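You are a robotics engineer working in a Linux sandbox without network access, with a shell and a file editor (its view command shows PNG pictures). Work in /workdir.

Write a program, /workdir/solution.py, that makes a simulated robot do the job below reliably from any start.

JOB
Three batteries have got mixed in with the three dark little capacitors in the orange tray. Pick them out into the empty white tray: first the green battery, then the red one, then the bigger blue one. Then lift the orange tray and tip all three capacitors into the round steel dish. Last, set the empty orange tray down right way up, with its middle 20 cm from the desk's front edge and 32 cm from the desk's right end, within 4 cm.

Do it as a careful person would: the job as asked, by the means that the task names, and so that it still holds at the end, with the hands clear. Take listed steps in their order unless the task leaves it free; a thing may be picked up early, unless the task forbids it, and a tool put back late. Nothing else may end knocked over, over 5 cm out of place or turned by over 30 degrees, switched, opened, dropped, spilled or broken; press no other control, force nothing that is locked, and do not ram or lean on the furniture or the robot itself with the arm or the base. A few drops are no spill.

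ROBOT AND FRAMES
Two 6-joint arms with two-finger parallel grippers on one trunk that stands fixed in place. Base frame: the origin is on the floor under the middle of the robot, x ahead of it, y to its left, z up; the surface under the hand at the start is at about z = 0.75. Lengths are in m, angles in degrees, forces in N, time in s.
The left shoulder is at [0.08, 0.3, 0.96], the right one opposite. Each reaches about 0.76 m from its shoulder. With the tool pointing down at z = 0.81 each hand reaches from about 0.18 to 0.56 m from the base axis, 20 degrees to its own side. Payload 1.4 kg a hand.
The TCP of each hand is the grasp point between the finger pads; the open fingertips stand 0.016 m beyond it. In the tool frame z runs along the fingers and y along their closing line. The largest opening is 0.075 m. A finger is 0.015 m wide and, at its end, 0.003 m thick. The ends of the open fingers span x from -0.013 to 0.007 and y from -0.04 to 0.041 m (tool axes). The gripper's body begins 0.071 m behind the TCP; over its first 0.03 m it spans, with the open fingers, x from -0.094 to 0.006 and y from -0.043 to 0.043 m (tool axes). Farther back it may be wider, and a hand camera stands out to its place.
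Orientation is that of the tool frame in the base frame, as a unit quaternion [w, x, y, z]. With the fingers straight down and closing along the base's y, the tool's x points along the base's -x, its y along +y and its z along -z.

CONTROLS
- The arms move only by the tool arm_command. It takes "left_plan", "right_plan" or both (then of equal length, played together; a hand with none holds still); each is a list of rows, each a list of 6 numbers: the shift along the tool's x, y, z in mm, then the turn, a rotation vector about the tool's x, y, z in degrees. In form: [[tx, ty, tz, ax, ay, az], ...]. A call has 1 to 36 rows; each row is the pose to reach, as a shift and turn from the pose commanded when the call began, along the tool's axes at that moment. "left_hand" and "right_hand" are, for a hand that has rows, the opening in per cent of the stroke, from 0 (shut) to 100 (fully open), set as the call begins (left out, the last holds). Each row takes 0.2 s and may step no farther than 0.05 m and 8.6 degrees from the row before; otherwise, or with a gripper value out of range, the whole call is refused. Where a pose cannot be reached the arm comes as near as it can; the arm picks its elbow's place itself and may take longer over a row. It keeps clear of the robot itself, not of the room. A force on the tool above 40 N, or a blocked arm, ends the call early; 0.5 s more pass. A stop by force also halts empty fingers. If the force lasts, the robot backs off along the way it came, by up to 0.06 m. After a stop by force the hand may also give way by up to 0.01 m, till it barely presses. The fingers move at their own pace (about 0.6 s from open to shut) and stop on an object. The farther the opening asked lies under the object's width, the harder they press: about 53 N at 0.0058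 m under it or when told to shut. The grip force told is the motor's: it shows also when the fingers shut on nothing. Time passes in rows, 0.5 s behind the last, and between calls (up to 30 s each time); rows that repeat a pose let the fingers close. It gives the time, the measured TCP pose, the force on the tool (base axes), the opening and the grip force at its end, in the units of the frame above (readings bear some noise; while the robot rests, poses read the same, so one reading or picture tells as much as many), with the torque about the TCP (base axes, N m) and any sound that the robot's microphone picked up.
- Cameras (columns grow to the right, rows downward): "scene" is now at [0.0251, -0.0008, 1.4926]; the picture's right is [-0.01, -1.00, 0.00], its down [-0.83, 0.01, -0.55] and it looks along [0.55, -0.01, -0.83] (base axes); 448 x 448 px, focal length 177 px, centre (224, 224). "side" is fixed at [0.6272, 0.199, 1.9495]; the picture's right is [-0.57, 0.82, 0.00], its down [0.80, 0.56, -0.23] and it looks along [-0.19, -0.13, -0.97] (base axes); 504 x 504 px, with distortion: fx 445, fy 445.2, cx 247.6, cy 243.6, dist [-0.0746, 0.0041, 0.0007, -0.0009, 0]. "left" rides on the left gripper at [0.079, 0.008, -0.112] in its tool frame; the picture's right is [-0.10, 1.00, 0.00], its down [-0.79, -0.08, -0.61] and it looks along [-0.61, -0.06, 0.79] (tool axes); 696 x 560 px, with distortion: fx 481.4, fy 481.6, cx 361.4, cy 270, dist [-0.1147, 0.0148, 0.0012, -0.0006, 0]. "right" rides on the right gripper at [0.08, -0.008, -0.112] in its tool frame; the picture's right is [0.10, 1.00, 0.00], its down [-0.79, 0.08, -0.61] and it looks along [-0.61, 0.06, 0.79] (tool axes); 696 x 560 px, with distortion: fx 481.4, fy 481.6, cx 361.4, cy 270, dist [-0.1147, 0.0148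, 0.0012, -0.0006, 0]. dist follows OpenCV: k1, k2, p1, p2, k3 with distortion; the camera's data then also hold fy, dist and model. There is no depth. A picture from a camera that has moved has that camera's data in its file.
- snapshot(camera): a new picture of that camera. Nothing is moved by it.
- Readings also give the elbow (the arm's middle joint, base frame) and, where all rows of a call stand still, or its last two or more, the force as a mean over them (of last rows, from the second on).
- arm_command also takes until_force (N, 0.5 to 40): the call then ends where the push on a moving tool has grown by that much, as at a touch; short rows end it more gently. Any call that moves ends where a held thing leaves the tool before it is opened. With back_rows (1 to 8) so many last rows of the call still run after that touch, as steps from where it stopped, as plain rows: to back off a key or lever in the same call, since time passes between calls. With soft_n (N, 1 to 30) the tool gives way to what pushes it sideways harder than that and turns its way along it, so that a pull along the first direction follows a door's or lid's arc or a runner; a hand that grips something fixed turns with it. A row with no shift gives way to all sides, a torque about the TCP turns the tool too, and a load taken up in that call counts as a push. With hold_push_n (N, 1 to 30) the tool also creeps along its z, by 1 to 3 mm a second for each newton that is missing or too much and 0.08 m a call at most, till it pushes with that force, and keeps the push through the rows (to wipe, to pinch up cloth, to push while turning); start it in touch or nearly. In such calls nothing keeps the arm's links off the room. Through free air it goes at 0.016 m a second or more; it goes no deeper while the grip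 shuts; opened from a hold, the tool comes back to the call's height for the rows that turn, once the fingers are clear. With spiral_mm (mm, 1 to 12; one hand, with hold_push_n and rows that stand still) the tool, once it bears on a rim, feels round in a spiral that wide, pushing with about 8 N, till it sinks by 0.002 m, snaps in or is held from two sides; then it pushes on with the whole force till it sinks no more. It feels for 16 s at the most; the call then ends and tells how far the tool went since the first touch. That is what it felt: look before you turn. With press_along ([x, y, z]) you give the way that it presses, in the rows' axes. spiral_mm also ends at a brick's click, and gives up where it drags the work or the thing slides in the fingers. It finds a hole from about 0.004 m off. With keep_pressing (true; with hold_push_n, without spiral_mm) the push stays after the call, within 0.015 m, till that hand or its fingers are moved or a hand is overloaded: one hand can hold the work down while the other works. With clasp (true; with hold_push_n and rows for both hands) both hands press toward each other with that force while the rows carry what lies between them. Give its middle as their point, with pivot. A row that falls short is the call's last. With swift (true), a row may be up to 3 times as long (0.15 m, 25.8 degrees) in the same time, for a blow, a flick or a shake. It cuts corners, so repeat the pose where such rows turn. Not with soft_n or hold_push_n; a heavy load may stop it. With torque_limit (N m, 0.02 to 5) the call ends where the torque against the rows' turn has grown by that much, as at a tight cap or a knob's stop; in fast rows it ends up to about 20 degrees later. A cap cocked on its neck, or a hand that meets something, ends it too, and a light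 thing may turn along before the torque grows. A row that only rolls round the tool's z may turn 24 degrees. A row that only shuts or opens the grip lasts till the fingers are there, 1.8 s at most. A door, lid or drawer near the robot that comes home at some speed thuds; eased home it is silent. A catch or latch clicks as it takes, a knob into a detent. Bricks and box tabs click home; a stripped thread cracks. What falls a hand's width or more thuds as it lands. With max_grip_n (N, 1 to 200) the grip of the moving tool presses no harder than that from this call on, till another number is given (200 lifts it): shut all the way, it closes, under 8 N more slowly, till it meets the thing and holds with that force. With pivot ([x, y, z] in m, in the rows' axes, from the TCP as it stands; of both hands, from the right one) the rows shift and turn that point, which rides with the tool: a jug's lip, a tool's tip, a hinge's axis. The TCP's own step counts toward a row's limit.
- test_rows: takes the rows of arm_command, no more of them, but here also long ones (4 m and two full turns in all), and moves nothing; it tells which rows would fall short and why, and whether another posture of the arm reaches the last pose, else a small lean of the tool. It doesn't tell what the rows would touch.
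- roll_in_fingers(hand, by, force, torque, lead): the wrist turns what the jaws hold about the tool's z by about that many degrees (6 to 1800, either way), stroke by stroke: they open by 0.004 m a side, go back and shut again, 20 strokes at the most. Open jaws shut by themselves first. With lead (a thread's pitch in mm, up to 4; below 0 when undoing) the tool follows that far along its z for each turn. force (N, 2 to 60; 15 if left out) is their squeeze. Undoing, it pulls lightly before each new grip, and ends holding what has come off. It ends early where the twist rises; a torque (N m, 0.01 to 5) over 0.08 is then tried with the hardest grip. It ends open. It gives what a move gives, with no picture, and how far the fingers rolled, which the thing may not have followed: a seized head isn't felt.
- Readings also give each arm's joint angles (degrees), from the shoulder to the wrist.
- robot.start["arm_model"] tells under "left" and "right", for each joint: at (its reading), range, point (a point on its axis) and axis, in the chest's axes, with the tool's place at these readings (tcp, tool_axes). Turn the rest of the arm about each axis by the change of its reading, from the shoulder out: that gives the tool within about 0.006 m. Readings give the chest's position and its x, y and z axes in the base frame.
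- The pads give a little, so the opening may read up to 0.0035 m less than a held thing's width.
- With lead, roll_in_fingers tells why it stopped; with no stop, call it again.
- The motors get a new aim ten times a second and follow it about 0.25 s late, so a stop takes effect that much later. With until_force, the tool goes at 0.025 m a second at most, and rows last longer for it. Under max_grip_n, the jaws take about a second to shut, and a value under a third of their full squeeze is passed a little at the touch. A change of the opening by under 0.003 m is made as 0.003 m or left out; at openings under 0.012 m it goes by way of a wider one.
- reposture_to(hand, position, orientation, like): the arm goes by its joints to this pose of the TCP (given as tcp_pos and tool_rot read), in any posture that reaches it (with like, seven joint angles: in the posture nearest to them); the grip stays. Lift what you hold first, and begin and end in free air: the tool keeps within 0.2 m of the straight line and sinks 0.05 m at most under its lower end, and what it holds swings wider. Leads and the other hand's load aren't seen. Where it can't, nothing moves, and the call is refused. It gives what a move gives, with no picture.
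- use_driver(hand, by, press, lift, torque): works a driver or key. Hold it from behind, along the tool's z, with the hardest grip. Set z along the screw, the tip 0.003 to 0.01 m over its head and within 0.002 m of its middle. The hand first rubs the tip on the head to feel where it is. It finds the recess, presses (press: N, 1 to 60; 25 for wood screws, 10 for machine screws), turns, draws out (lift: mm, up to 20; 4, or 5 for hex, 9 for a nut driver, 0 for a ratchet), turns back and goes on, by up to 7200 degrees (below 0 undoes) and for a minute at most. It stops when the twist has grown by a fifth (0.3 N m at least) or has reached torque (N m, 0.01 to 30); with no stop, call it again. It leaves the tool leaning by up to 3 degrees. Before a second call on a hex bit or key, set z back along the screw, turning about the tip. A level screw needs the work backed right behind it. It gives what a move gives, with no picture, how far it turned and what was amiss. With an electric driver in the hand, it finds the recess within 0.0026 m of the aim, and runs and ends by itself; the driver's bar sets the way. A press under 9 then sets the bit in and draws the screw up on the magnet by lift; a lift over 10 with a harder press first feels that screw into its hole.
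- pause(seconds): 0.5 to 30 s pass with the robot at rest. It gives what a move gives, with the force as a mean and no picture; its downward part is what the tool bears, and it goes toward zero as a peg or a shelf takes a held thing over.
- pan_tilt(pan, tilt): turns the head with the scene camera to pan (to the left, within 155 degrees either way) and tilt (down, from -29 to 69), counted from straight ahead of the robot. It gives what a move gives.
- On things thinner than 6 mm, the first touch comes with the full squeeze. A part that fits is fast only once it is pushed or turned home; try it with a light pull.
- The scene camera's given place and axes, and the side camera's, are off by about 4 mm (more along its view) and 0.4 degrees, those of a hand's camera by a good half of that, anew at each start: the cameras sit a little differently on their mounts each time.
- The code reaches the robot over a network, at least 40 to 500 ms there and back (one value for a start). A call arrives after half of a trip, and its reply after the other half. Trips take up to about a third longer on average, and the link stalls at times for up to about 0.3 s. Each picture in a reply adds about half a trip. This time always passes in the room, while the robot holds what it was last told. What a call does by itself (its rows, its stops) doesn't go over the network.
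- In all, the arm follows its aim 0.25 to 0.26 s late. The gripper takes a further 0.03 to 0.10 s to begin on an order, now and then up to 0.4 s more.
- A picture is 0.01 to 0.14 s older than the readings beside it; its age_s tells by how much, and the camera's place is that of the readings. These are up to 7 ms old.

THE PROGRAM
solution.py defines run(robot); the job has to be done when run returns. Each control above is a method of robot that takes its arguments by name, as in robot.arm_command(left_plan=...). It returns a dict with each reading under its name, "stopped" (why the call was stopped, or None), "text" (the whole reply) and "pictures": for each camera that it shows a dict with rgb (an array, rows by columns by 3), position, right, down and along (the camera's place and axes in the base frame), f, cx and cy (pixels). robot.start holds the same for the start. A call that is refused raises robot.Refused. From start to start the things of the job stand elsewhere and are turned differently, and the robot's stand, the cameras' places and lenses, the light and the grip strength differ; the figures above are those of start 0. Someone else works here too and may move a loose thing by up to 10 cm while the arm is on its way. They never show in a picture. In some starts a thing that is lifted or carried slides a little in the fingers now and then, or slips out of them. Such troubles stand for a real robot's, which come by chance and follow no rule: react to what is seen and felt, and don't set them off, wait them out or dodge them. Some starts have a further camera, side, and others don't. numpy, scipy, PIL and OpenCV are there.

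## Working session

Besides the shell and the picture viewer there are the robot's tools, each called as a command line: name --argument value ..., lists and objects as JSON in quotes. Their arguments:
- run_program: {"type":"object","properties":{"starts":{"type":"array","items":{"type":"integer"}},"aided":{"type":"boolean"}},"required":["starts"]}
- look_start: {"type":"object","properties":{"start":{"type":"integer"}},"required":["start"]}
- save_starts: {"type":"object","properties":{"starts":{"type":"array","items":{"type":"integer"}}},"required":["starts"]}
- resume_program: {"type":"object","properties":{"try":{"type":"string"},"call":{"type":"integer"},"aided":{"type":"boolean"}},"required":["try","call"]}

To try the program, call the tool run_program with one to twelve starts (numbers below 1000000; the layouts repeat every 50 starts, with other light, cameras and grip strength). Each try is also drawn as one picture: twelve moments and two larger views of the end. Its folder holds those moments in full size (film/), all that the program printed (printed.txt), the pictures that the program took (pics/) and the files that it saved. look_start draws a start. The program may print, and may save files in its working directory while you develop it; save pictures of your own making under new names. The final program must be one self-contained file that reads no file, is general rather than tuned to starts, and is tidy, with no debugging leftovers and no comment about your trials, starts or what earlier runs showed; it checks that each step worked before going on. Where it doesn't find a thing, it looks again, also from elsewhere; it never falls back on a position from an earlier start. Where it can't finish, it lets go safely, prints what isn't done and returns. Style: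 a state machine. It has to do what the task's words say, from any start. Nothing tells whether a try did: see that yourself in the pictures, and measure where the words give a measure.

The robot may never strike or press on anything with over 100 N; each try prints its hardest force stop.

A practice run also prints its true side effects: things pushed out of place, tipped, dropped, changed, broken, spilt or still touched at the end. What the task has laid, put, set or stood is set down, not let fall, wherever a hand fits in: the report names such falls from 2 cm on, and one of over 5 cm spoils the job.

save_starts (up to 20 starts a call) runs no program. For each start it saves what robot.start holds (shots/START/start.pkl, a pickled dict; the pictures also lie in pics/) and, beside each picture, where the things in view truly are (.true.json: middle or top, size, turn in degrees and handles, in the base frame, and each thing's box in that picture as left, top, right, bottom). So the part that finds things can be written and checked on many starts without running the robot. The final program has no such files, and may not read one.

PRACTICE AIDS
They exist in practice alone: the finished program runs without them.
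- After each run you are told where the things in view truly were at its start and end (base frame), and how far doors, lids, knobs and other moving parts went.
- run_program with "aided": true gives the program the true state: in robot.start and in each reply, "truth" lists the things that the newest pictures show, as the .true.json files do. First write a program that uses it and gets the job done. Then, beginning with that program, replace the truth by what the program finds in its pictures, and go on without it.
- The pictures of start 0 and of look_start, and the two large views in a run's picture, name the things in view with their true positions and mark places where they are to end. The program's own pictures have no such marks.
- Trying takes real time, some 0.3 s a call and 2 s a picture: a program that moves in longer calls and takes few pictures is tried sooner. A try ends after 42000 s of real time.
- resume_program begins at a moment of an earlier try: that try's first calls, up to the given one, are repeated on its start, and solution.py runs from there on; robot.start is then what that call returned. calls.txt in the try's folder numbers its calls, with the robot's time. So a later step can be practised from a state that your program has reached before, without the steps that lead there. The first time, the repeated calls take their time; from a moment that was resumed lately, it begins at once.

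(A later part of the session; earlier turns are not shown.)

```bash
cd /workdir; cat src/p1* src/p2*
```

```text
"""Sort three batteries out of the orange tray, tip its capacitors into the steel dish, put the tray away.

The head camera finds the desk and gives rough places. Close up, the known shapes of the trays and of the
dish are fitted to the hand camera's picture, which also tells how far the hand is off its readings.
The left hand moves the batteries and pours; the right hand takes the tray on to its place.
Lengths are in metres, angles in degrees, poses are 4 x 4 matrices.
"""
import copy
import itertools
from dataclasses import dataclass

import cv2
import numpy as np
from scipy import ndimage
from scipy.optimize import least_squares
from scipy.spatial import cKDTree
from scipy.spatial.transform import Rotation

DESK_Z = 0.75
WORK_DEPTH, WORK_WIDTH = 0.31, 0.60  # loose things are looked for so far from the desk's edge and to either side
GOAL_FROM_FRONT, GOAL_FROM_RIGHT = 0.20, 0.32


class Trouble(Exception):
    """A step cannot be done."""


class Bump(Trouble):
    """An arm has met something on its way."""


# ---------------------------------------------------------------- geometry

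inv = np.linalg.inv
norm = np.linalg.norm


def turn(vector):
    """The rotation matrix of a rotation vector in degrees."""
    return cv2.Rodrigues(np.radians(np.asarray(vector, float)))[0]


def turn_vector(matrix):
    return Rotation.from_matrix(matrix[:3, :3]).as_rotvec(degrees=True)


def pose(position=(0, 0, 0), rotation=None):
    result = np.eye(4)
    result[:3, 3] = position
    if rotation is not None:
        result[:3, :3] = rotation
    return result


def on_desk(x, y, yaw):
    return pose((x, y, DESK_Z), turn((0, 0, yaw)))


def hand_pose(position, yaw, lean):
    """Fingers down and leaning towards yaw; at yaw 0 they close along y and the camera is behind them."""
    return pose(position, turn((0, 0, yaw)) @ turn((0, 180 - lean, 0)))


def shifted(frame, x=0.0, y=0.0, z=0.0):
    return pose((x, y, z)) @ frame


def apply(frame, points):
    return np.asarray(points) @ frame[:3, :3].T + frame[:3, 3]


def yaw_of(frame):
    return bearing(frame[:3, 0])


def bearing(vector):
    return np.degrees(np.arctan2(vector[1], vector[0]))


def heading(yaw):
    return np.array([np.cos(np.radians(yaw)), np.sin(np.radians(yaw)), 0.0])


def wrap(angle, period=360.0):
    return (angle + period / 2) % period - period / 2


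def between(start, end, step, sweep):
    """Poses along the straight way from start to end, no farther apart than step and sweep."""
    shift = end[:3, 3] - start[:3, 3]
    spin = turn_vector(start[:3, :3].T @ end[:3, :3])
    count = max(1, int(np.ceil(max(norm(shift) / step, norm(spin) / sweep))))
    return [pose(start[:3, 3] + shift * part, start[:3, :3] @ turn(spin * part))
            for part in np.arange(1, count + 1) / count]


def same_pose(one, other, shift, angle):
    miss = inv(one) @ other
    return norm(miss[:3, 3]) < shift and norm(turn_vector(miss)) < angle


def along_sides(corners):
    """Points close together along the sides of a polygon."""
    return np.vstack([np.linspace(start, end, int(norm(end - start) / 0.003) + 1, endpoint=False)
                      for start, end in zip(corners, np.roll(corners, -1, 0))])


def rectangle(half_x, half_y):
    return along_sides(np.array([(1, 1, 0), (-1, 1, 0), (-1, -1, 0), (1, -1, 0)]) * (half_x, half_y, 0))


@dataclass(frozen=True)
class Vessel:
    """A tray or dish: a rounded rectangle with a wall. Its frame lies on the desk under its middle."""
    name: str
    half_x: float
    half_y: float
    height: float
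    corner: float
    fading: tuple  # between these heights its outer wall changes from the desk's mirrored colour to its own

    def ring(self, z, inset=0.0):
        angles = np.radians(np.linspace(0, 90, 4 if self.corner < 0.02 else 9))
        points = []
        for quarter, (sx, sy) in enumerate(((1, 1), (-1, 1), (-1, -1), (1, -1))):
            for angle in angles[:-1 if self.corner == self.half_x else None] + quarter * np.pi / 2:
                points.append((sx * (self.half_x - self.corner) + (self.corner - inset) * np.cos(angle),
                               sy * (self.half_y - self.corner) + (self.corner - inset) * np.sin(angle), z))
        return np.array(points)

    def gap(self, points):
        """How far points of its own frame lie outside its wall, seen from above; negative inside."""
        over = np.abs(np.asarray(points)[..., :2]) - (self.half_x - self.corner, self.half_y - self.corner)
        return norm(np.maximum(over, 0), axis=-1) + np.minimum(over.max(-1), 0) - self.corner


ORANGE = Vessel("orange tray", 0.055, 0.080, 0.020, 0.008, (0.001, 0.002))
WHITE = Vessel("white tray", 0.065, 0.075, 0.016, 0.008, (0.004, 0.014))
DISH = Vessel("steel dish", 0.075, 0.075, 0.042, 0.075, (0.040, 0.041))
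TRAY_FLOOR, TRAY_WALL = 0.004, 0.003


@dataclass(frozen=True)
class Part:
    """A small cylinder that lies on its side, and the tray that it is to be put in."""
    name: str
    length: float
    diameter: float
    thinnest: float
    home: Vessel

    @property
    def outline(self):
        return rectangle(self.length / 2 + 0.003, self.diameter / 2)

    def fits(self, opening):
        """Whether shut fingers that stand so far apart can be holding it, and it alone."""
        return self.thinnest - 0.0037 < opening < self.diameter + 0.0004


GREEN = Part("green battery", 0.044, 0.0105, 0.0105, WHITE)
RED = Part("red battery", 0.044, 0.0105, 0.0105, WHITE)
BLUE = Part("blue battery", 0.050, 0.0145, 0.0145, WHITE)
CAPACITOR = Part("spilt capacitor", 0.022, 0.012, 0.007, ORANGE)
BATTERIES = (GREEN, RED, BLUE)


# ---------------------------------------------------------------- pictures

FINGER_PARTS = (  # convex parts of a finger in the tool frame, y counted outward from its pad
    np.array([(0.006, 0, 0.0145), (0.006, 0.003, 0.0145), (0.007, 0.006, -0.009), (0.007, 0, -0.009),
              (-0.010, 0, 0.0145), (-0.025, 0, -0.009)]),
    np.array([(0.007, 0, -0.008), (0.007, 0.006, -0.008), (0.012, 0.024, -0.058), (0.012, 0.024, -0.072),
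              (-0.025, 0, -0.008), (-0.085, 0, -0.071), (-0.020, 0.024, -0.080)]))
GRIPPER_FACE = np.array([(x, y, z) for y in np.linspace(-0.06, 0.06, 7) for x, z in ((-0.015, -0.068), (0.006, -0.1))])


class View:
    """A picture with its camera, and its colours measured against the desk's wood."""

    def __init__(self, picture, tool=None, opening=0.0, mount=(0, 0, 0)):
        self.rgb = np.asarray(picture["rgb"])
        self.focal = picture["f"]
        self.matrix = np.array([[picture["f"], 0, picture["cx"]],
                                [0, picture.get("fy", picture["f"]), picture["cy"]], [0, 0, 1]], float)
        self.matrix[:2, 2] -= 0.5  # from pixel corners to pixel centres
        self.dist = np.array(picture.get("dist", np.zeros(5)), float)
        axes = np.array([picture["right"], picture["down"], picture["along"]], float).T
        self.camera = pose(picture["position"], Rotation.from_matrix(axes).as_matrix())
        self.tool = tool
        if tool is not None:
            self.camera[:3, 3] += tool[:3, :3] @ mount
        self.free = np.ones(self.rgb.shape[:2], bool) if tool is None else ~self.gripper_mask(opening)

        image = cv2.GaussianBlur(self.rgb.astype(np.float32), (0, 0), 0.4 if tool is None else 1.0)
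        logs = np.log(image + 4)
        red, blue = logs[..., 0] - logs[..., 1], logs[..., 2] - logs[..., 1]
        self.glare = image[..., 0] > 247
        wood = (image[..., 1] > 70) & ~self.glare & self.free & (abs(red - 0.1) < 0.18) & (abs(blue + 0.31) < 0.13)
        if tool is None:
            wood &= image[..., 1] > 120
        tones = [np.median(v[wood]) for v in (red, blue, image[..., 1])] if wood.sum() > 300 else (0.11, -0.3, 160)
        self.red, self.blue, self.light = red - tones[0], blue - tones[1], image[..., 1] / tones[2]
        self.wood = self.free & (self.light > 0.17) & (abs(self.red) < 0.2) & (abs(self.blue + 0.03) < 0.2)

    def gripper_mask(self, opening):
        parts = [(part + (0, opening / 2, 0)) * (1, side, 1) for part in FINGER_PARTS for side in (1, -1)]
        mask = np.zeros(self.rgb.shape[:2], np.uint8)
        for part in parts + [GRIPPER_FACE]:
            cv2.fillConvexPoly(mask, cv2.convexHull(self.project(apply(self.tool, part)).astype(np.int32)), 1)
        return grown(mask, 10)

    def project(self, points):
        local = apply(inv(self.camera), points)
        flat = local[..., :2] / np.maximum(local[..., 2:], 1e-3)
        square = np.minimum((flat ** 2).sum(-1, keepdims=True), 1.5)
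        flat = flat * (1 + self.dist[0] * square + self.dist[1] * square ** 2)
        return np.clip(flat * self.matrix.diagonal()[:2] + self.matrix[:2, 2], -2e4, 2e4)

    def rays(self, pixels):
        flat = cv2.undistortPoints(np.asarray(pixels, float).reshape(-1, 1, 2), self.matrix, self.dist)[:, 0]
        rays = np.c_[flat, np.ones(len(flat))] @ self.camera[:3, :3].T
        return rays / norm(rays, axis=1, keepdims=True)

    def on_plane(self, pixels, frame, z):
        """Where the pixels' rays meet the height z of a frame, in that frame."""
        eye = apply(inv(frame), self.camera[:3, 3])
        rays = self.rays(pixels) @ frame[:3, :3]
        return eye + rays * ((z - eye[2]) / np.minimum(rays[:, 2:], -1e-3))

    def sample(self, image, pixels):
        """The image's values at the pixels; 0 outside the picture."""
        pixels = np.asarray(pixels)
        return ndimage.map_coordinates(image, (pixels[..., 1], pixels[..., 0]), order=0, mode="constant")

    def region(self, points):
        """The mask of the convex hull of points in space."""
        mask = np.zeros(self.free.shape, np.uint8)
        cv2.fillConvexPoly(mask, cv2.convexHull(self.project(points).round().astype(np.int32)), 1)
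        return mask > 0

    def colour_of(self, vessel):
        if vessel is ORANGE:
            return self.free & (self.red > 0.22) & (self.blue < 0.25) & (self.light > 0.04)
        grey = self.free & (self.blue < 0.5) & (abs(self.red + 0.1) < 0.17)
        if vessel is WHITE:
            return grey & (self.blue > 0.13) & (self.light > 0.17) & ~self.glare
        grey &= self.blue > 0.17
        if self.tool is None:
            washed_out_wood = self.glare & (self.rgb[..., 2] < 245) & (self.blue < 0.24)
            grey = (grey & ~washed_out_wood) | (self.free & (self.light < 0.5) & (self.red < 0.1) & (self.blue > 0.06))
        return grey & (self.light > 0.05)


def disc(radius):
    return cv2.getStructuringElement(cv2.MORPH_ELLIPSE, (2 * radius + 1, 2 * radius + 1))


def grown(mask, radius):
    return cv2.dilate(mask.astype(np.uint8), disc(radius)) > 0


def opened(mask, radius):
    return cv2.morphologyEx(mask.astype(np.uint8), cv2.MORPH_OPEN, disc(radius)) > 0


def blobs(mask, least):
    """The masks of the connected parts with at least so many pixels, largest first."""
    count, labels, stats, _ = cv2.connectedComponentsWithStats(mask.astype(np.uint8), connectivity=4)
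    order = sorted(range(1, count), key=lambda label: -stats[label, cv2.CC_STAT_AREA])
    return [labels == label for label in order if stats[label, cv2.CC_STAT_AREA] >= least]


def pixels_of(mask, most=2000):
    pixels = np.argwhere(mask)[:, ::-1].astype(float)
    return pixels[::1 + len(pixels) // most]


def find_mount(view, opening):
    """How clearly the open fingertips show, and how far they show the camera to be off its mount (tool axes)."""
    image = np.log(cv2.GaussianBlur(view.rgb.max(2).astype(np.float32), (0, 0), 0.8) + 10)
    tips, seen, contrasts = [], [], []
    for side in (1, -1):
        finger = apply(view.tool, (FINGER_PARTS[0] + (0, opening / 2, 0)) * (1, side, 1))
        tips.append(finger[:2].mean(0))
        pixel = view.project(tips[-1])
        left, top = (pixel - (60, 45)).astype(int)
        window = np.s_[top:top + 120, left:left + 120]
        shape = view.region(finger)[window].astype(np.float32)
        edges = (cv2.GaussianBlur(shape, (0, 0), 2.0) - shape)[25:95, 25:95]
        match = cv2.matchTemplate(image[window], edges, cv2.TM_CCOEFF) / abs(edges).sum()
        _, contrast, _, shift = cv2.minMaxLoc(match)
        seen.append(pixel + shift - 25)
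        contrasts.append(contrast)
    error = least_squares(lambda trial: (view.project(tips - trial) - seen).ravel(), np.zeros(3), x_scale=1e-3).x
    return min(contrasts) * (norm(error) < 0.012), error @ view.tool[:3, :3]


def outline_of(view, blob, background):
    """The points of a convex thing's outline that have the background behind them."""
    contour = max(cv2.findContours(blob.astype(np.uint8), cv2.RETR_EXTERNAL, cv2.CHAIN_APPROX_NONE)[0], key=len)
    points = contour[:, 0].astype(float)
    along = np.roll(points, -3, 0) - np.roll(points, 3, 0)
    outward = along[:, ::-1] * (-1, 1) / np.maximum(norm(along, axis=1, keepdims=True), 1e-6)
    reach = 2 if view.tool is None else 4
    keep = view.sample(background & ~blob, points + reach * outward) & view.sample(view.free, points + 2 * outward)
    hull = cv2.convexHull(contour)
    keep &= np.array([cv2.pointPolygonTest(hull, tuple(point), True) < 6 for point in points])
    points = (points + 0.5 * outward)[keep]
    return points[::1 + len(points) // 250]


# ---------------------------------------------------------------- finding the trays and the dish

@dataclass
class Sighting:
    """A vessel in one view. drift takes poses on the level desk to what the arm's readings call them."""
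    level: np.ndarray
    drift: np.ndarray
    errors: np.ndarray
    score: float
    doubt: float

    @property
    def frame(self):
        return self.drift @ self.level


def drift_about(point, tilt_x, tilt_y, rise):
    rotation = turn((tilt_x, tilt_y, 0))
    return pose(point - rotation @ point + (0, 0, rise), rotation)


def silhouette_points(vessel, bottom):
    return np.vstack([vessel.ring(bottom), vessel.ring(vessel.height - 0.0008)])


def off_silhouette(points, frame, eye, rays):
    """The angle by which each ray passes outside the silhouette of a convex shape."""
    eye, rays = apply(inv(frame), eye), rays @ frame[:3, :3]
    spokes = points - eye
    flat = spokes[:, :2] / np.maximum(-spokes[:, 2:], 1e-3)
    hull = spokes[cv2.convexHull(flat.astype(np.float32), returnPoints=False)[:, 0]]
    normals = np.cross(hull, np.roll(hull, -1, 0))
    normals /= np.maximum(norm(normals, axis=1, keepdims=True), 1e-12)
    return (rays @ normals.T).max(1)


def softened(misses, softness):
    """Residuals that give little weight to outliers."""
    return np.sign(misses) * softness * np.sqrt(np.log1p((misses / softness) ** 2))


def fit_vessel(view, vessel, blob, last, expected):
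    """Fits the vessel's place and the hand's tilt and height errors (expected beforehand) to a blob's outline."""
    outline = outline_of(view, blob, view.wood)
    if len(outline) < 25:
        return None
    rays, eye = view.rays(outline), view.camera[:3, 3]
    widest, narrowest = (silhouette_points(vessel, bottom) for bottom in vessel.fading)
    by_hand = view.tool is not None
    pivot = view.tool[:3, 3] if by_hand else eye
    spread = np.array((1.5, 1.5, 0.004) if by_hand else (0.01, 0.01, 1e-4))
    flat = view.on_plane(pixels_of(blob), drift_about(pivot, *expected), DESK_Z + vessel.height / 2)[:, :2]
    (x, y), _, yaw = cv2.minAreaRect(flat.astype(np.float32))
    noise = 1.5 if by_hand else 0.9
    weight = min(1.0, np.sqrt(40 / len(rays)))

    def misses(values):
        frame = drift_about(pivot, *values[3:]) @ on_desk(*values[:3])
        outside, inside = (off_silhouette(points, frame, eye, rays) for points in (widest, narrowest))
        return (np.maximum(outside, 0) + np.minimum(inside, 0) + 0.05 * (outside + inside)) * view.focal / noise

    def residuals(values, softness):
        return np.r_[weight * softened(misses(values), softness), (values[3:] - expected) / spread,
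                     (values[:3] - (x, y, yaw)) / (0.2, 0.2, 1000)]

    def solve(values, softness):
        return least_squares(residuals, values, args=(softness,), x_scale=(0.01, 0.01, 3, 2, 2, 0.005),
                             method="lm", max_nfev=150, xtol=1e-4, ftol=1e-4)

    def cost(result):
        turned = last is not None and vessel is not DISH and abs(wrap(result.x[2] - yaw_of(last), 180)) > 45
        return result.cost + 4 * turned

    guesses = [(x, y, yaw + extra) for extra in ((0,) if vessel is DISH else (0, 90))]
    guesses += [] if last is None else [(*last[:2, 3], yaw_of(last))]
    best = min((solve(solve(np.r_[guess, expected], 8.0).x, 1.0) for guess in guesses), key=cost)
    level, drift = on_desk(*best.x[:3]), drift_about(pivot, *best.x[3:])
    shape = view.region(apply(drift @ level, narrowest)) & view.free
    filled = ndimage.binary_fill_holes(blob)
    score = min((abs(misses(best.x)) < 2.5).mean(), (shape & filled).sum() / max(shape.sum(), 1))
    if (abs(best.x[3:] - expected) > (7, 7, 0.02)).any():
        score = 0.0
    variance = inv(best.jac.T @ best.jac + 1e-9 * np.eye(6)).diagonal()
    return Sighting(level, drift, best.x[3:], score, np.sqrt(variance[0] + variance[1]))


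def find_vessel(view, vessel, last=None, expected=(0.0, 0.0, 0.0)):
    """The best sighting of the vessel on the desk, if there is one; last is where it was seen before."""
    expected = np.asarray(expected, float)
    mask = opened(view.colour_of(vessel), 1)
    area = 4 * vessel.half_x * vessel.half_y
    found = []
    for blob in blobs(mask, 150 if view.tool is None else 2500):
        flat = view.on_plane(pixels_of(blob), np.eye(4), DESK_Z + vessel.height)[:, :2]
        if not 0.25 * area < cv2.contourArea(cv2.convexHull(flat.astype(np.float32))) < 3 * area:
            continue
        if abs(flat[:, 1].mean()) > WORK_WIDTH if last is None else norm(flat.mean(0) - last[:2, 3]) > 0.16:
            continue
        dim, bright = np.percentile(view.light[blob], (15, 85))
        if view.tool is None and vessel is not ORANGE and (bright > 1.8 * dim) != (vessel is DISH):
            continue
        sighting = fit_vessel(view, vessel, blob, last, expected)
        if sighting and sighting.score > 0.6 and sighting.doubt < 0.012:
            found.append(sighting)
    return max(found, key=lambda sighting: sighting.score, default=None)


def find_held_tray(view, hold):
    """The tool's pose in the frame of the orange tray that it pinches, or None; hold is what it was before."""
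    masks = blobs(opened(view.colour_of(ORANGE), 1), 15000)
    outline = outline_of(view, masks[0], view.free) if masks else []
    if len(outline) < 25:
        return None
    to_tool = inv(view.tool)
    rays, eye = view.rays(outline) @ to_tool[:3, :3].T, apply(to_tool, view.camera[:3, 3])
    points = silhouette_points(ORANGE, ORANGE.fading[0])
    spread = np.array((0.01, 0.003, 0.006, 2.0, 12.0, 2.0))  # it can slide and turn between the pads

    def tray(values):
        return pose(values[:3] * spread[:3], turn(values[3:] * spread[3:])) @ inv(hold)

    def misses(values):
        frame = tray(values)
        return off_silhouette(points, frame, eye, rays) * view.focal / 1.5

    values = np.zeros(6)
    for softness in (30.0, 6.0, 1.0):
        values = least_squares(lambda trial: np.r_[0.4 * softened(misses(trial), softness), trial], values,
                               method="lm", max_nfev=200, diff_step=1e-4).x
    dbg("   held", (abs(misses(values)) < 3).mean().round(2), values[:3] * spread[:3] * 1e3, values[3:] * spread[3:])  #D
    return inv(tray(values)) if (abs(misses(values)) < 3).mean() > 0.55 else None
```

```bash
cd /workdir; cat src/p3* src/p4*
```

```text
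# ---------------------------------------------------------------- finding the small things and the desk

PATCH = np.stack(np.meshgrid(np.arange(-45, 46), np.arange(-45, 46), 0, indexing="ij"), -1)[:, :, 0] / 1000


def part_colour(view, part):
    if part is GREEN:
        mask = (view.red < -0.3) & (view.blue < 0.25)
    elif part is RED:
        mask = (view.red > 0.45) & (view.red + view.blue > 0.68) & (abs(view.blue - 0.1) < 0.3)
    elif part is BLUE:
        mask = (view.blue > 0.55) & (view.red < 0.1)
    else:
        around = cv2.morphologyEx(view.light, cv2.MORPH_CLOSE, np.ones((61, 61), np.uint8))
        return opened(~view.wood | (view.light < 0.42 * around), 2)
    return opened(mask & (view.light > 0.05), 1)


def bare_floor(view, vessel):
    """Where the picture has the colour of a vessel's floor, or of the desk and the trays on it."""
    if vessel is None:
        return view.wood | view.colour_of(ORANGE) | view.colour_of(WHITE)
    return view.red - view.blue > 0.1 if vessel is ORANGE else view.colour_of(vessel)


def match_cylinder(evidence, part):
    """The level pose in a patch, with x along the part, at which the part covers the most evidence."""
    def match(yaw):
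        along, across, _ = np.moveaxis(PATCH[15:-15, 15:-15] @ turn((0, 0, yaw)), -1, 0)
        shape = np.maximum(1 - (across / (0.65 * part.diameter)) ** 2, 0)
        shape *= np.clip((part.length / 2 - abs(along)) * 1000, 0, 1)
        scores = cv2.filter2D(evidence, -1, shape / shape.sum(), borderType=cv2.BORDER_CONSTANT)
        return scores.max(), yaw, scores.argmax()

    rough = max(match(yaw) for yaw in range(0, 180, 10))[1]
    _, yaw, cell = max(match(yaw) for yaw in range(rough - 6, rough + 7))
    return pose(PATCH.reshape(-1, 3)[cell], turn((0, 0, yaw)))


def find_part(view, part, drift, room, astray):
    """The level frame under the lying part, with x along it, or None. If astray, it may also lie on the desk."""
    own = part_colour(view, part) & view.free
    own = cv2.morphologyEx(own.astype(np.uint8), cv2.MORPH_CLOSE, disc(5)) > 0
    others = np.any([part_colour(view, other) for other in BATTERIES], axis=0)
    found = []
    for blob in blobs(grown(own, 4), 250):
        place = view.on_plane(pixels_of(blob), drift, DESK_Z + 0.008).mean(0)
        holder, floor = room.holder_of(place), room.floor_at(place)
        in_tray = holder in (ORANGE, WHITE) and part is not CAPACITOR
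        if not in_tray and not (astray and room.is_bare(place, 0.0) and norm(place - view.camera[:3, 3]) < 0.4):
            continue
        place[2] = floor + 0.7 * part.diameter
        pixels = view.project(apply(drift, PATCH + place))
        coloured = view.sample(own & blob, pixels)
        bare = view.sample(bare_floor(view, holder) | others, pixels)
        frame = match_cylinder(np.where(coloured, 1.0, (0.4 - bare) * view.sample(view.free, pixels)), part)
        along, across, _ = np.moveaxis(abs(apply(inv(frame), PATCH)), -1, 0)
        inside = (along < part.length / 2) & (across < part.diameter / 2)
        around = (along > part.length / 2 + 0.008) | (across > part.diameter / 2 + 0.005)
        near = (along < part.length / 2 + 0.016) & (across < part.diameter / 2 + 0.013)
        score = (coloured[inside].sum() - 2 * coloured[around].sum()) / inside.sum()
        if score > 0.3 and (in_tray or bare[around & near].mean() > 0.82):
            found.append((in_tray + score, shifted(frame, *place[:2], floor)))
    return max(found, key=lambda entry: entry[0])[1] if found else None


def shows_in_hand(view, part, hold):
    """Whether the part's colour shows where the fingers should be holding it."""
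    body = np.vstack([part.outline + (0, 0, z) for z in (0, part.diameter)])
    place = view.region(apply(view.tool @ inv(hold), body))
    dbg("   in hand", part_colour(view, part)[place].mean().round(2))  #D
    return part_colour(view, part)[place].mean() > 0.04


def tray_contents(view, sighting):
    """Level points on whatever lies in the orange tray."""
    opening = view.region(apply(sighting.frame, ORANGE.ring(ORANGE.height, 0.002)))
    things = opened(opening & view.free & (~bare_floor(view, ORANGE) | part_colour(view, RED)), 1)
    if not things.any():
        return np.empty((0, 3))
    return view.on_plane(pixels_of(things), sighting.drift, DESK_Z + TRAY_FLOOR + 0.007)


MAP_X, MAP_Y, MAP_CELL = 0.1, -0.9, 0.004
MAP_POINTS = np.stack(np.meshgrid(MAP_X + MAP_CELL * np.arange(280), MAP_Y + MAP_CELL * np.arange(450), DESK_Z,
                                  indexing="ij"), -1)[:, :, 0]


def from_above(view, image):
    """An image of the view, spread out over the map of the desk's plane."""
    pixels = view.project(MAP_POINTS).astype(np.float32)
    return cv2.remap(image.astype(np.float32), pixels[..., 0], pixels[..., 1], cv2.INTER_LINEAR)


def straightest_line(along, across, slopes):
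    """The slope and offset of the line that most of the points lie on, and how many do."""
    def support(slope):
        offsets = across - slope * along
        close = abs(offsets[:, None] - offsets) < 0.005
        best = close[close.sum(1).argmax()]
        return best.sum(), -offsets[best].std(), slope, offsets[best].mean()
    count, _, slope, offset = max(support(slope) for slope in slopes)
    return slope, offset, count


def find_desk(view):
    """The frame at the desk's front right corner: x goes inward, y along the front edge. Or None."""
    bright = (from_above(view, view.light) > 0.6) & (from_above(view, view.wood | view.glare) > 0.5)
    tops = blobs(opened(bright, 1), 10000)
    if not tops:
        return None
    top = tops[0]
    columns = np.flatnonzero(top.sum(0) > 20)[15:200]
    front = MAP_X + MAP_CELL * (top[:, columns].argmax(0) - 0.5)
    slope, offset, on_front = straightest_line(MAP_Y + MAP_CELL * columns, front, np.arange(-0.4, 0.4, 0.005))
    frame = on_desk(offset, 0, -np.degrees(np.arctan(slope)))
    rows = np.flatnonzero(top.sum(1) > 20)[5:130]
    ends = apply(inv(frame), MAP_POINTS[rows, top[rows].argmax(1)])
    ends = ends[ends[:, 1] < np.percentile(ends[:, 1], 10) + 0.015]
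    if on_front < 50 or len(ends) < 30:
        return None
    return frame @ pose((0, np.median(ends[:, 1]) - MAP_CELL / 2, 0))


def distance_to_tower(view, desk):
    """A map of the distance to the big dark box at the back of the desk, less a margin for the camera's errors."""
    depth, along, _ = np.moveaxis(apply(inv(desk), MAP_POINTS), -1, 0)
    light = np.where((depth > 0.2) & (depth < 0.5) & (along > 0.1) & (along < 1.2), from_above(view, view.light), 1)
    whole, darkest = (blobs(opened(light < limit, 12), 1) for limit in (0.38, 0.28))
    if not whole:
        return np.ones(depth.shape)
    face = (darkest or whole)[0]
    front = np.median(np.where(face, depth, 1).min(0)[face.any(0)])
    return beside_and_over(along[whole[0]].min() - 0.009 - along, front - 0.012 - depth) - 0.018


def beside_and_over(beside, over):
    """The distance from a box, given the distances from two of its faces; negative inside."""
    return np.hypot(np.maximum(beside, 0), np.maximum(over, 0)) + np.minimum(np.maximum(beside, over), 0)


class Room:
    """What is known of the desk and of what stands on it."""
    CLUTTER_HEIGHT = 0.03
    TRUNK_FRONT = 0.08

    def __init__(self, view, desk):
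        self.desk = desk
        self.places = {}     # the best known frame of each vessel that stands on the desk
        self.from_head = {}  # its frame as the head camera last saw it
        self.update(view)
        behind = apply(inv(desk), MAP_POINTS)[..., 0] > 0.24
        taken = behind & (from_above(view, view.wood & (view.light > 0.45) | view.glare) < 0.5)
        taken &= from_above(view, grown(self.covered(view), 3)) < 0.5
        self.to_clutter = ndimage.distance_transform_edt(~opened(taken, 1)) * MAP_CELL
        self.to_tower = distance_to_tower(view, desk)

    def note(self, view, vessel, last=None):
        """Notes where the head camera sees a vessel. Tells whether it does."""
        view.free &= view.region(apply(self.desk, list(itertools.product((0.006, 0.5), (0, 1.3), (0,)))))
        sighting = find_vessel(view, vessel, last)
        if sighting is None or self.depth(sighting.level[:3, 3]) > WORK_DEPTH + 0.05 * (vessel in self.from_head):
            return False
        self.from_head[vessel] = sighting.level
        if vessel not in self.places or norm((sighting.level - self.places[vessel])[:2, 3]) > 0.025:
            self.places[vessel] = sighting.level
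        return True

    def update(self, view):
        """Tells whether the head camera sees all the vessels."""
        return all([self.note(view, vessel) for vessel in (ORANGE, WHITE, DISH)])

    def covered(self, view):
        """The part of a head camera's picture that the vessels cover."""
        mask = np.zeros_like(view.free)
        for vessel, frame in self.from_head.items():
            mask |= view.region(apply(frame, np.vstack([vessel.ring(0), vessel.ring(vessel.height)])))
        return mask

    def desk_in_dish(self, view):
        """The share of the dish's known place in which the head camera sees bare desk."""
        inside = view.region(apply(self.places[DISH], DISH.ring(DISH.height, 0.012)))
        desk = view.wood & (view.light > 0.5) & (view.blue < 0.1) & (view.red < 0.1)
        dbg("   dish wood", opened(desk, 1)[inside].mean().round(3))  #D
        return opened(desk, 1)[inside].mean()

    def specks(self, view):
        """The places of small dark things that the head camera sees on the open desk, the largest first."""
        around = cv2.morphologyEx(view.light, cv2.MORPH_CLOSE, disc(3))
        mask = (around > 0.6) & (view.light < 0.8 * around) & ~grown(self.covered(view), 2)
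        places = [view.on_plane(pixels_of(blob), np.eye(4), DESK_Z).mean(0) for blob in blobs(mask, 1)]
        return [place for place in places if self.is_bare(place, 0.012) and self.depth(place) > 0.01
                and abs(place[1]) < WORK_WIDTH - 0.1]

    @property
    def goal(self):
        return self.desk @ pose((GOAL_FROM_FRONT, GOAL_FROM_RIGHT, 0))

    def without(self, vessel):
        room = copy.copy(self)
        room.places = {other: frame for other, frame in self.places.items() if other is not vessel}
        return room

    def depth(self, place):
        """How far a place is from the desk's front edge; infinite if it is off the desk's working part."""
        depth, along, _ = apply(inv(self.desk), place)
        return depth if depth > 0 and 0.1 < along < 1.25 else np.inf

    def holder_of(self, place):
        """The vessel that a place lies in, or None."""
        for vessel, frame in self.places.items():
            if vessel.gap(apply(inv(frame), (place[0], place[1], DESK_Z))) < 0:
                return vessel
        return None

    def is_bare(self, place, margin):
        """Whether a place is on the desk's working part, clear of what is known to stand there."""
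        clearance = self.clearance(np.array([(*place[:2], DESK_Z)]), desk=False)[0]
        return self.depth(place) < WORK_DEPTH and abs(place[1]) < WORK_WIDTH and clearance > margin

    def walls(self):
        """Points along the vessels' walls; the dish's high wall needs a wider berth."""
        return np.vstack([apply(frame, along_sides(vessel.ring(0, inset))) for vessel, frame in self.places.items()
                          for inset in ((-0.008,) if vessel is DISH else (0, TRAY_WALL))])

    def floor_at(self, place):
        return DESK_Z + (TRAY_FLOOR if self.holder_of(place) else 0.0)

    def clearance(self, points, ignore=(), desk=True):
        """The distance of points from the desk and the things on it."""
        height = points[..., 2] - DESK_Z
        cells = np.moveaxis((points[..., :2] - (MAP_X, MAP_Y)) / MAP_CELL, -1, 0)
        to_tower, to_clutter = (ndimage.map_coordinates(distances, cells, order=0, mode="nearest")
                                for distances in (self.to_tower, self.to_clutter))
        gaps = [points[..., 0] - self.TRUNK_FRONT, to_tower, beside_and_over(to_clutter, height - self.CLUTTER_HEIGHT)]
        if desk:
            gaps.append(beside_and_over(-apply(inv(self.desk), points)[..., 0], height))
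        gaps += [beside_and_over(vessel.gap(apply(inv(frame), points)), height - vessel.height)
                 for vessel, frame in self.places.items() if vessel not in ignore]
        return np.min(gaps, axis=0)


# ---------------------------------------------------------------- the arms

HAND_BALLS = np.array(  # x, y, z and radius in the tool frame: the camera and the gripper's body
    [(0.082, 0, -0.115, 0.022), (0.04, 0, -0.125, 0.012)]
    + [(x, y, -0.081, 0.010) for x in (-0.086, -0.044, -0.002) for y in (-0.04, 0, 0.04)]
    + [(-0.044, 0, -0.12, 0.045), (-0.044, 0, -0.17, 0.04)])
WRIST_BALLS = np.array([(-0.06, 0, 0, 0.038), (0, 0, -0.07, 0.045)])  # the motors, in the frame of the wrist link
TIP_BALLS = np.array([(0, y, z, r) for y in (-0.018, 0.018) for z, r in ((0.008, 0.008), (-0.03, 0.02))]
                     + [(-0.04, y, -0.045, 0.015) for y in (-0.012, 0.012)])


class Linkage:
    """An arm's kinematics. Its joints: swing, shoulder, elbow, wrist pitch, wrist yaw, roll."""

    def __init__(self, start, side):
        model = start["arm_model"][side]
        points = np.array(model["point"]) @ np.array(start["chest axes"]) + start["chest position"]
        tcp = np.array(model["tcp"]) @ np.array(start["chest axes"]) + start["chest position"]
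        tool = np.array(model["tool_axes"]) @ np.array(start["chest axes"])
        self.foot = np.array((*points[0, :2], points[1, 2]))
        self.shoulder_offset = norm(points[1] - self.foot)
        self.upper, self.fore = norm(points[3] - points[1]), norm(points[4] - points[3])
        cross = points[6] + tool[2] * ((points[5] - points[6]) @ tool[2])
        self.wrist = norm(cross - points[4])
        self.cross = tool @ (cross - tcp)
        bend = np.arccos((points[3] - points[1]) @ (points[4] - points[3]) / self.upper / self.fore)
        self.elbow_zero = model["at"][3] - np.degrees(bend)
        ranges = np.array(model["range"], float)
        self.limits = np.array([(-100, 100), ranges[1], (self.elbow_zero + 15, ranges[3, 1]), ranges[4],
                                ranges[5] - ranges[5].mean(), ranges[6]])

    def wrist_link(self, tools):
        """The swing and the pitch (radians) of the wrist link for tool poses, and its frames where the axes cross."""
        cross, z = tools[..., :3, 3] + tools[..., :3, :3] @ self.cross, tools[..., :3, 2]
        swing = np.arctan2(cross[..., 1] - self.foot[1], cross[..., 0] - self.foot[0])
        pitch = np.arctan2(-z[..., 0] * np.cos(swing) - z[..., 1] * np.sin(swing), -z[..., 2]) + np.pi
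        sideways = np.stack([-np.sin(swing), np.cos(swing), 0 * swing], -1)
        along = np.stack([np.sin(pitch) * np.cos(swing), np.sin(pitch) * np.sin(swing), np.cos(pitch)], -1)
        return swing, pitch, np.stack([np.cross(sideways, along), sideways, along, cross], -1)

    def joints(self, tools):
        """The joint angles for tool poses; out of reach, the elbow's falls under its limit."""
        swing, pitch, links = self.wrist_link(tools)
        unrolled, sideways, cross = links[..., 0], links[..., 1], links[..., 3] - self.foot
        x, z = tools[..., :3, 0], tools[..., :3, 2]
        roll = np.arctan2((x * np.cross(z, unrolled)).sum(-1), (x * unrolled).sum(-1))
        out = norm(cross[..., :2], axis=-1) - self.shoulder_offset - self.wrist * np.sin(pitch)
        up = cross[..., 2] - self.wrist * np.cos(pitch)
        cosine = (out ** 2 + up ** 2 - self.upper ** 2 - self.fore ** 2) / (2 * self.upper * self.fore)
        bend = np.arccos(np.clip(cosine, -1, 1)) - np.maximum(cosine - 1, 0)
        shoulder = np.arctan2(out, up) - np.arctan2(self.fore * np.sin(bend), self.upper + self.fore * np.cos(bend))
        yaw = np.arcsin(np.clip((z * sideways).sum(-1), -1, 1))
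        angles = np.degrees(np.stack([swing, shoulder, bend, pitch - shoulder - bend, yaw, roll], -1))
        return angles + (0, 0, self.elbow_zero, -self.elbow_zero, 0, 0)

    def tool(self, joints):
        swing, shoulder, elbow, pitch, yaw, roll = joints
        frame = pose(self.foot, turn((0, 0, swing))) @ pose((self.shoulder_offset, 0, 0))
        for angle, length in ((shoulder, self.upper), (elbow - self.elbow_zero, self.fore),
                              (pitch + self.elbow_zero, self.wrist)):
            frame = frame @ pose(rotation=turn((0, angle, 0))) @ pose((0, 0, length))
        return frame @ pose(rotation=turn((-yaw, 0, 0)) @ turn((0, 0, roll))) @ pose(-self.cross)

    def margin(self, tools):
        """How many degrees the tightest joint has left."""
        joints = self.joints(tools)
        return np.minimum(joints - self.limits[:, 0], self.limits[:, 1] - joints).min(-1)

    def clearance(self, room, tools, balls=HAND_BALLS):
        """The room that is left round the wrist and round balls that ride with the tool."""
        return np.minimum(room_for(room, tools, balls), room_for(room, self.wrist_link(tools)[2], WRIST_BALLS))

    def raised(self, tool, height):
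        """A higher pose, drawn toward the shoulder where the arm cannot go straight up."""
        inward = -heading(bearing(tool[:3, 3] - self.foot))
        ends = np.array([shifted(tool, *inward[:2] * height * part, height) for part in (0, 0.25, 0.5, 1)])
        return ends[np.minimum(self.margin(ends), 3).argmax()]


def balls_at(frames, balls):
    return np.swapaxes(frames[..., :3, :3] @ balls[:, :3].T + frames[..., :3, 3:], -1, -2)


def room_for(room, frames, balls, **options):
    """The clearance of the balls in each of the frames."""
    return (room.clearance(balls_at(frames, balls), **options) - balls[:, 3]).min(-1)


def ease(linkage, room, tools):
    """How comfortable tool poses are: 1 is ample for both joints and clearance, under 0 is impossible."""
    return np.minimum(linkage.margin(tools) / 12, linkage.clearance(room, tools) / 0.02)


def grip_pose(point, yaw, lean):
    """The hand with its fingertips standing on a point."""
    tool = hand_pose((0, 0, 0), yaw, lean)
    lowest = apply(tool, ((0.006, 0, 0.016), (-0.010, 0, 0.016)))[:, 2].min()
    middle = apply(tool, (-0.002, 0, 0.012))
    return shifted(tool, point[0] - middle[0], point[1] - middle[1], point[2] - lowest)


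DETOURS = np.array(list(itertools.product(np.arange(0, 0.19, 0.015), np.arange(0, 0.13, 0.02))))  # up, inward


def cheapest_chain(first, links):
    """The cost and the columns of the cheapest way through rows; a link gives the costs [to, from] of a row."""
    total, steps = first, []
    for link in links:
        options = total + link
        steps.append(options.argmin(1))
        total = options.min(1)
    columns = [total.argmin()]
    for step in reversed(steps):
        columns.insert(0, step[columns[0]])
    return total.min(), columns


def plan_route(linkage, room, start, end, balls, wanted):
    """A way between tool poses that bulges up and toward the shoulder to keep the wanted clearance, or None."""
    straight = [start] + between(start, end, 0.015, 5)
    by_joints = [linkage.tool(angles) for angles in np.linspace(*linkage.joints(np.array([start, end])), len(straight))]
    jump = 1e9 * (abs(DETOURS[:, None] - DETOURS).max(-1) > 0.021)
    ends_only = 1e9 * DETOURS.any(1)
    best = (1e3, None)
    for line in (straight, by_joints):
        line = np.array([start] * 10 + line[1:-1] + [end] * 10)
        inward = linkage.foot[:2] - line[:, :2, 3]
        tools = np.repeat(line[:, None], len(DETOURS), 1)
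        tools[..., :2, 3] += (inward / norm(inward, axis=1, keepdims=True))[:, None] * DETOURS[:, 1:]
        tools[..., 2, 3] += DETOURS[:, 0]
        clear, margin = linkage.clearance(room, tools, balls), linkage.margin(tools)
        barred = (clear < min(0.006, clear[[0, -1], 0].min() - 0.003)) | (margin < min(2, margin[[0, -1], 0].min() - 1))
        toll = 1 + 60 * np.maximum(1 - clear / wanted, 0) ** 2 + 15 * np.maximum(1 - margin / 12, 0) ** 2 + 1e6 * barred
        links = []
        for row in range(1, len(line)):
            swing = norm(turn_vector(line[row - 1, :3, :3].T @ line[row, :3, :3])) * 0.002
            length = np.hypot(norm(tools[row, :, None, :3, 3] - tools[row - 1, :, :3, 3], axis=-1), swing)
            links.append(length * (toll[row][:, None] + toll[row - 1]) / 2 + jump)
        links[-1] += ends_only[:, None]
        cost, columns = cheapest_chain(ends_only, links)
        if cost < 0.8 * best[0]:
            best = (cost, tools[np.arange(len(line)), columns])
    return best[1]


def paced(poses, step, sweep):
    """Poses along a chain of poses, evenly spaced by step or sweep at the most, without its first."""
    fine = [poses[0]]
    for tool in poses[1:]:
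        fine += between(fine[-1], tool, step / 5, sweep / 5)
    gone = np.cumsum([max(norm((after - before)[:3, 3]) / step, norm(turn_vector(inv(before) @ after)) / sweep)
                      for before, after in zip(fine, fine[1:])])
    marks = np.linspace(0, gone[-1], int(np.ceil(gone[-1])) + 1)[1:-1]
    return [fine[1 + abs(gone - mark).argmin()] for mark in marks] + [poses[-1]]
```

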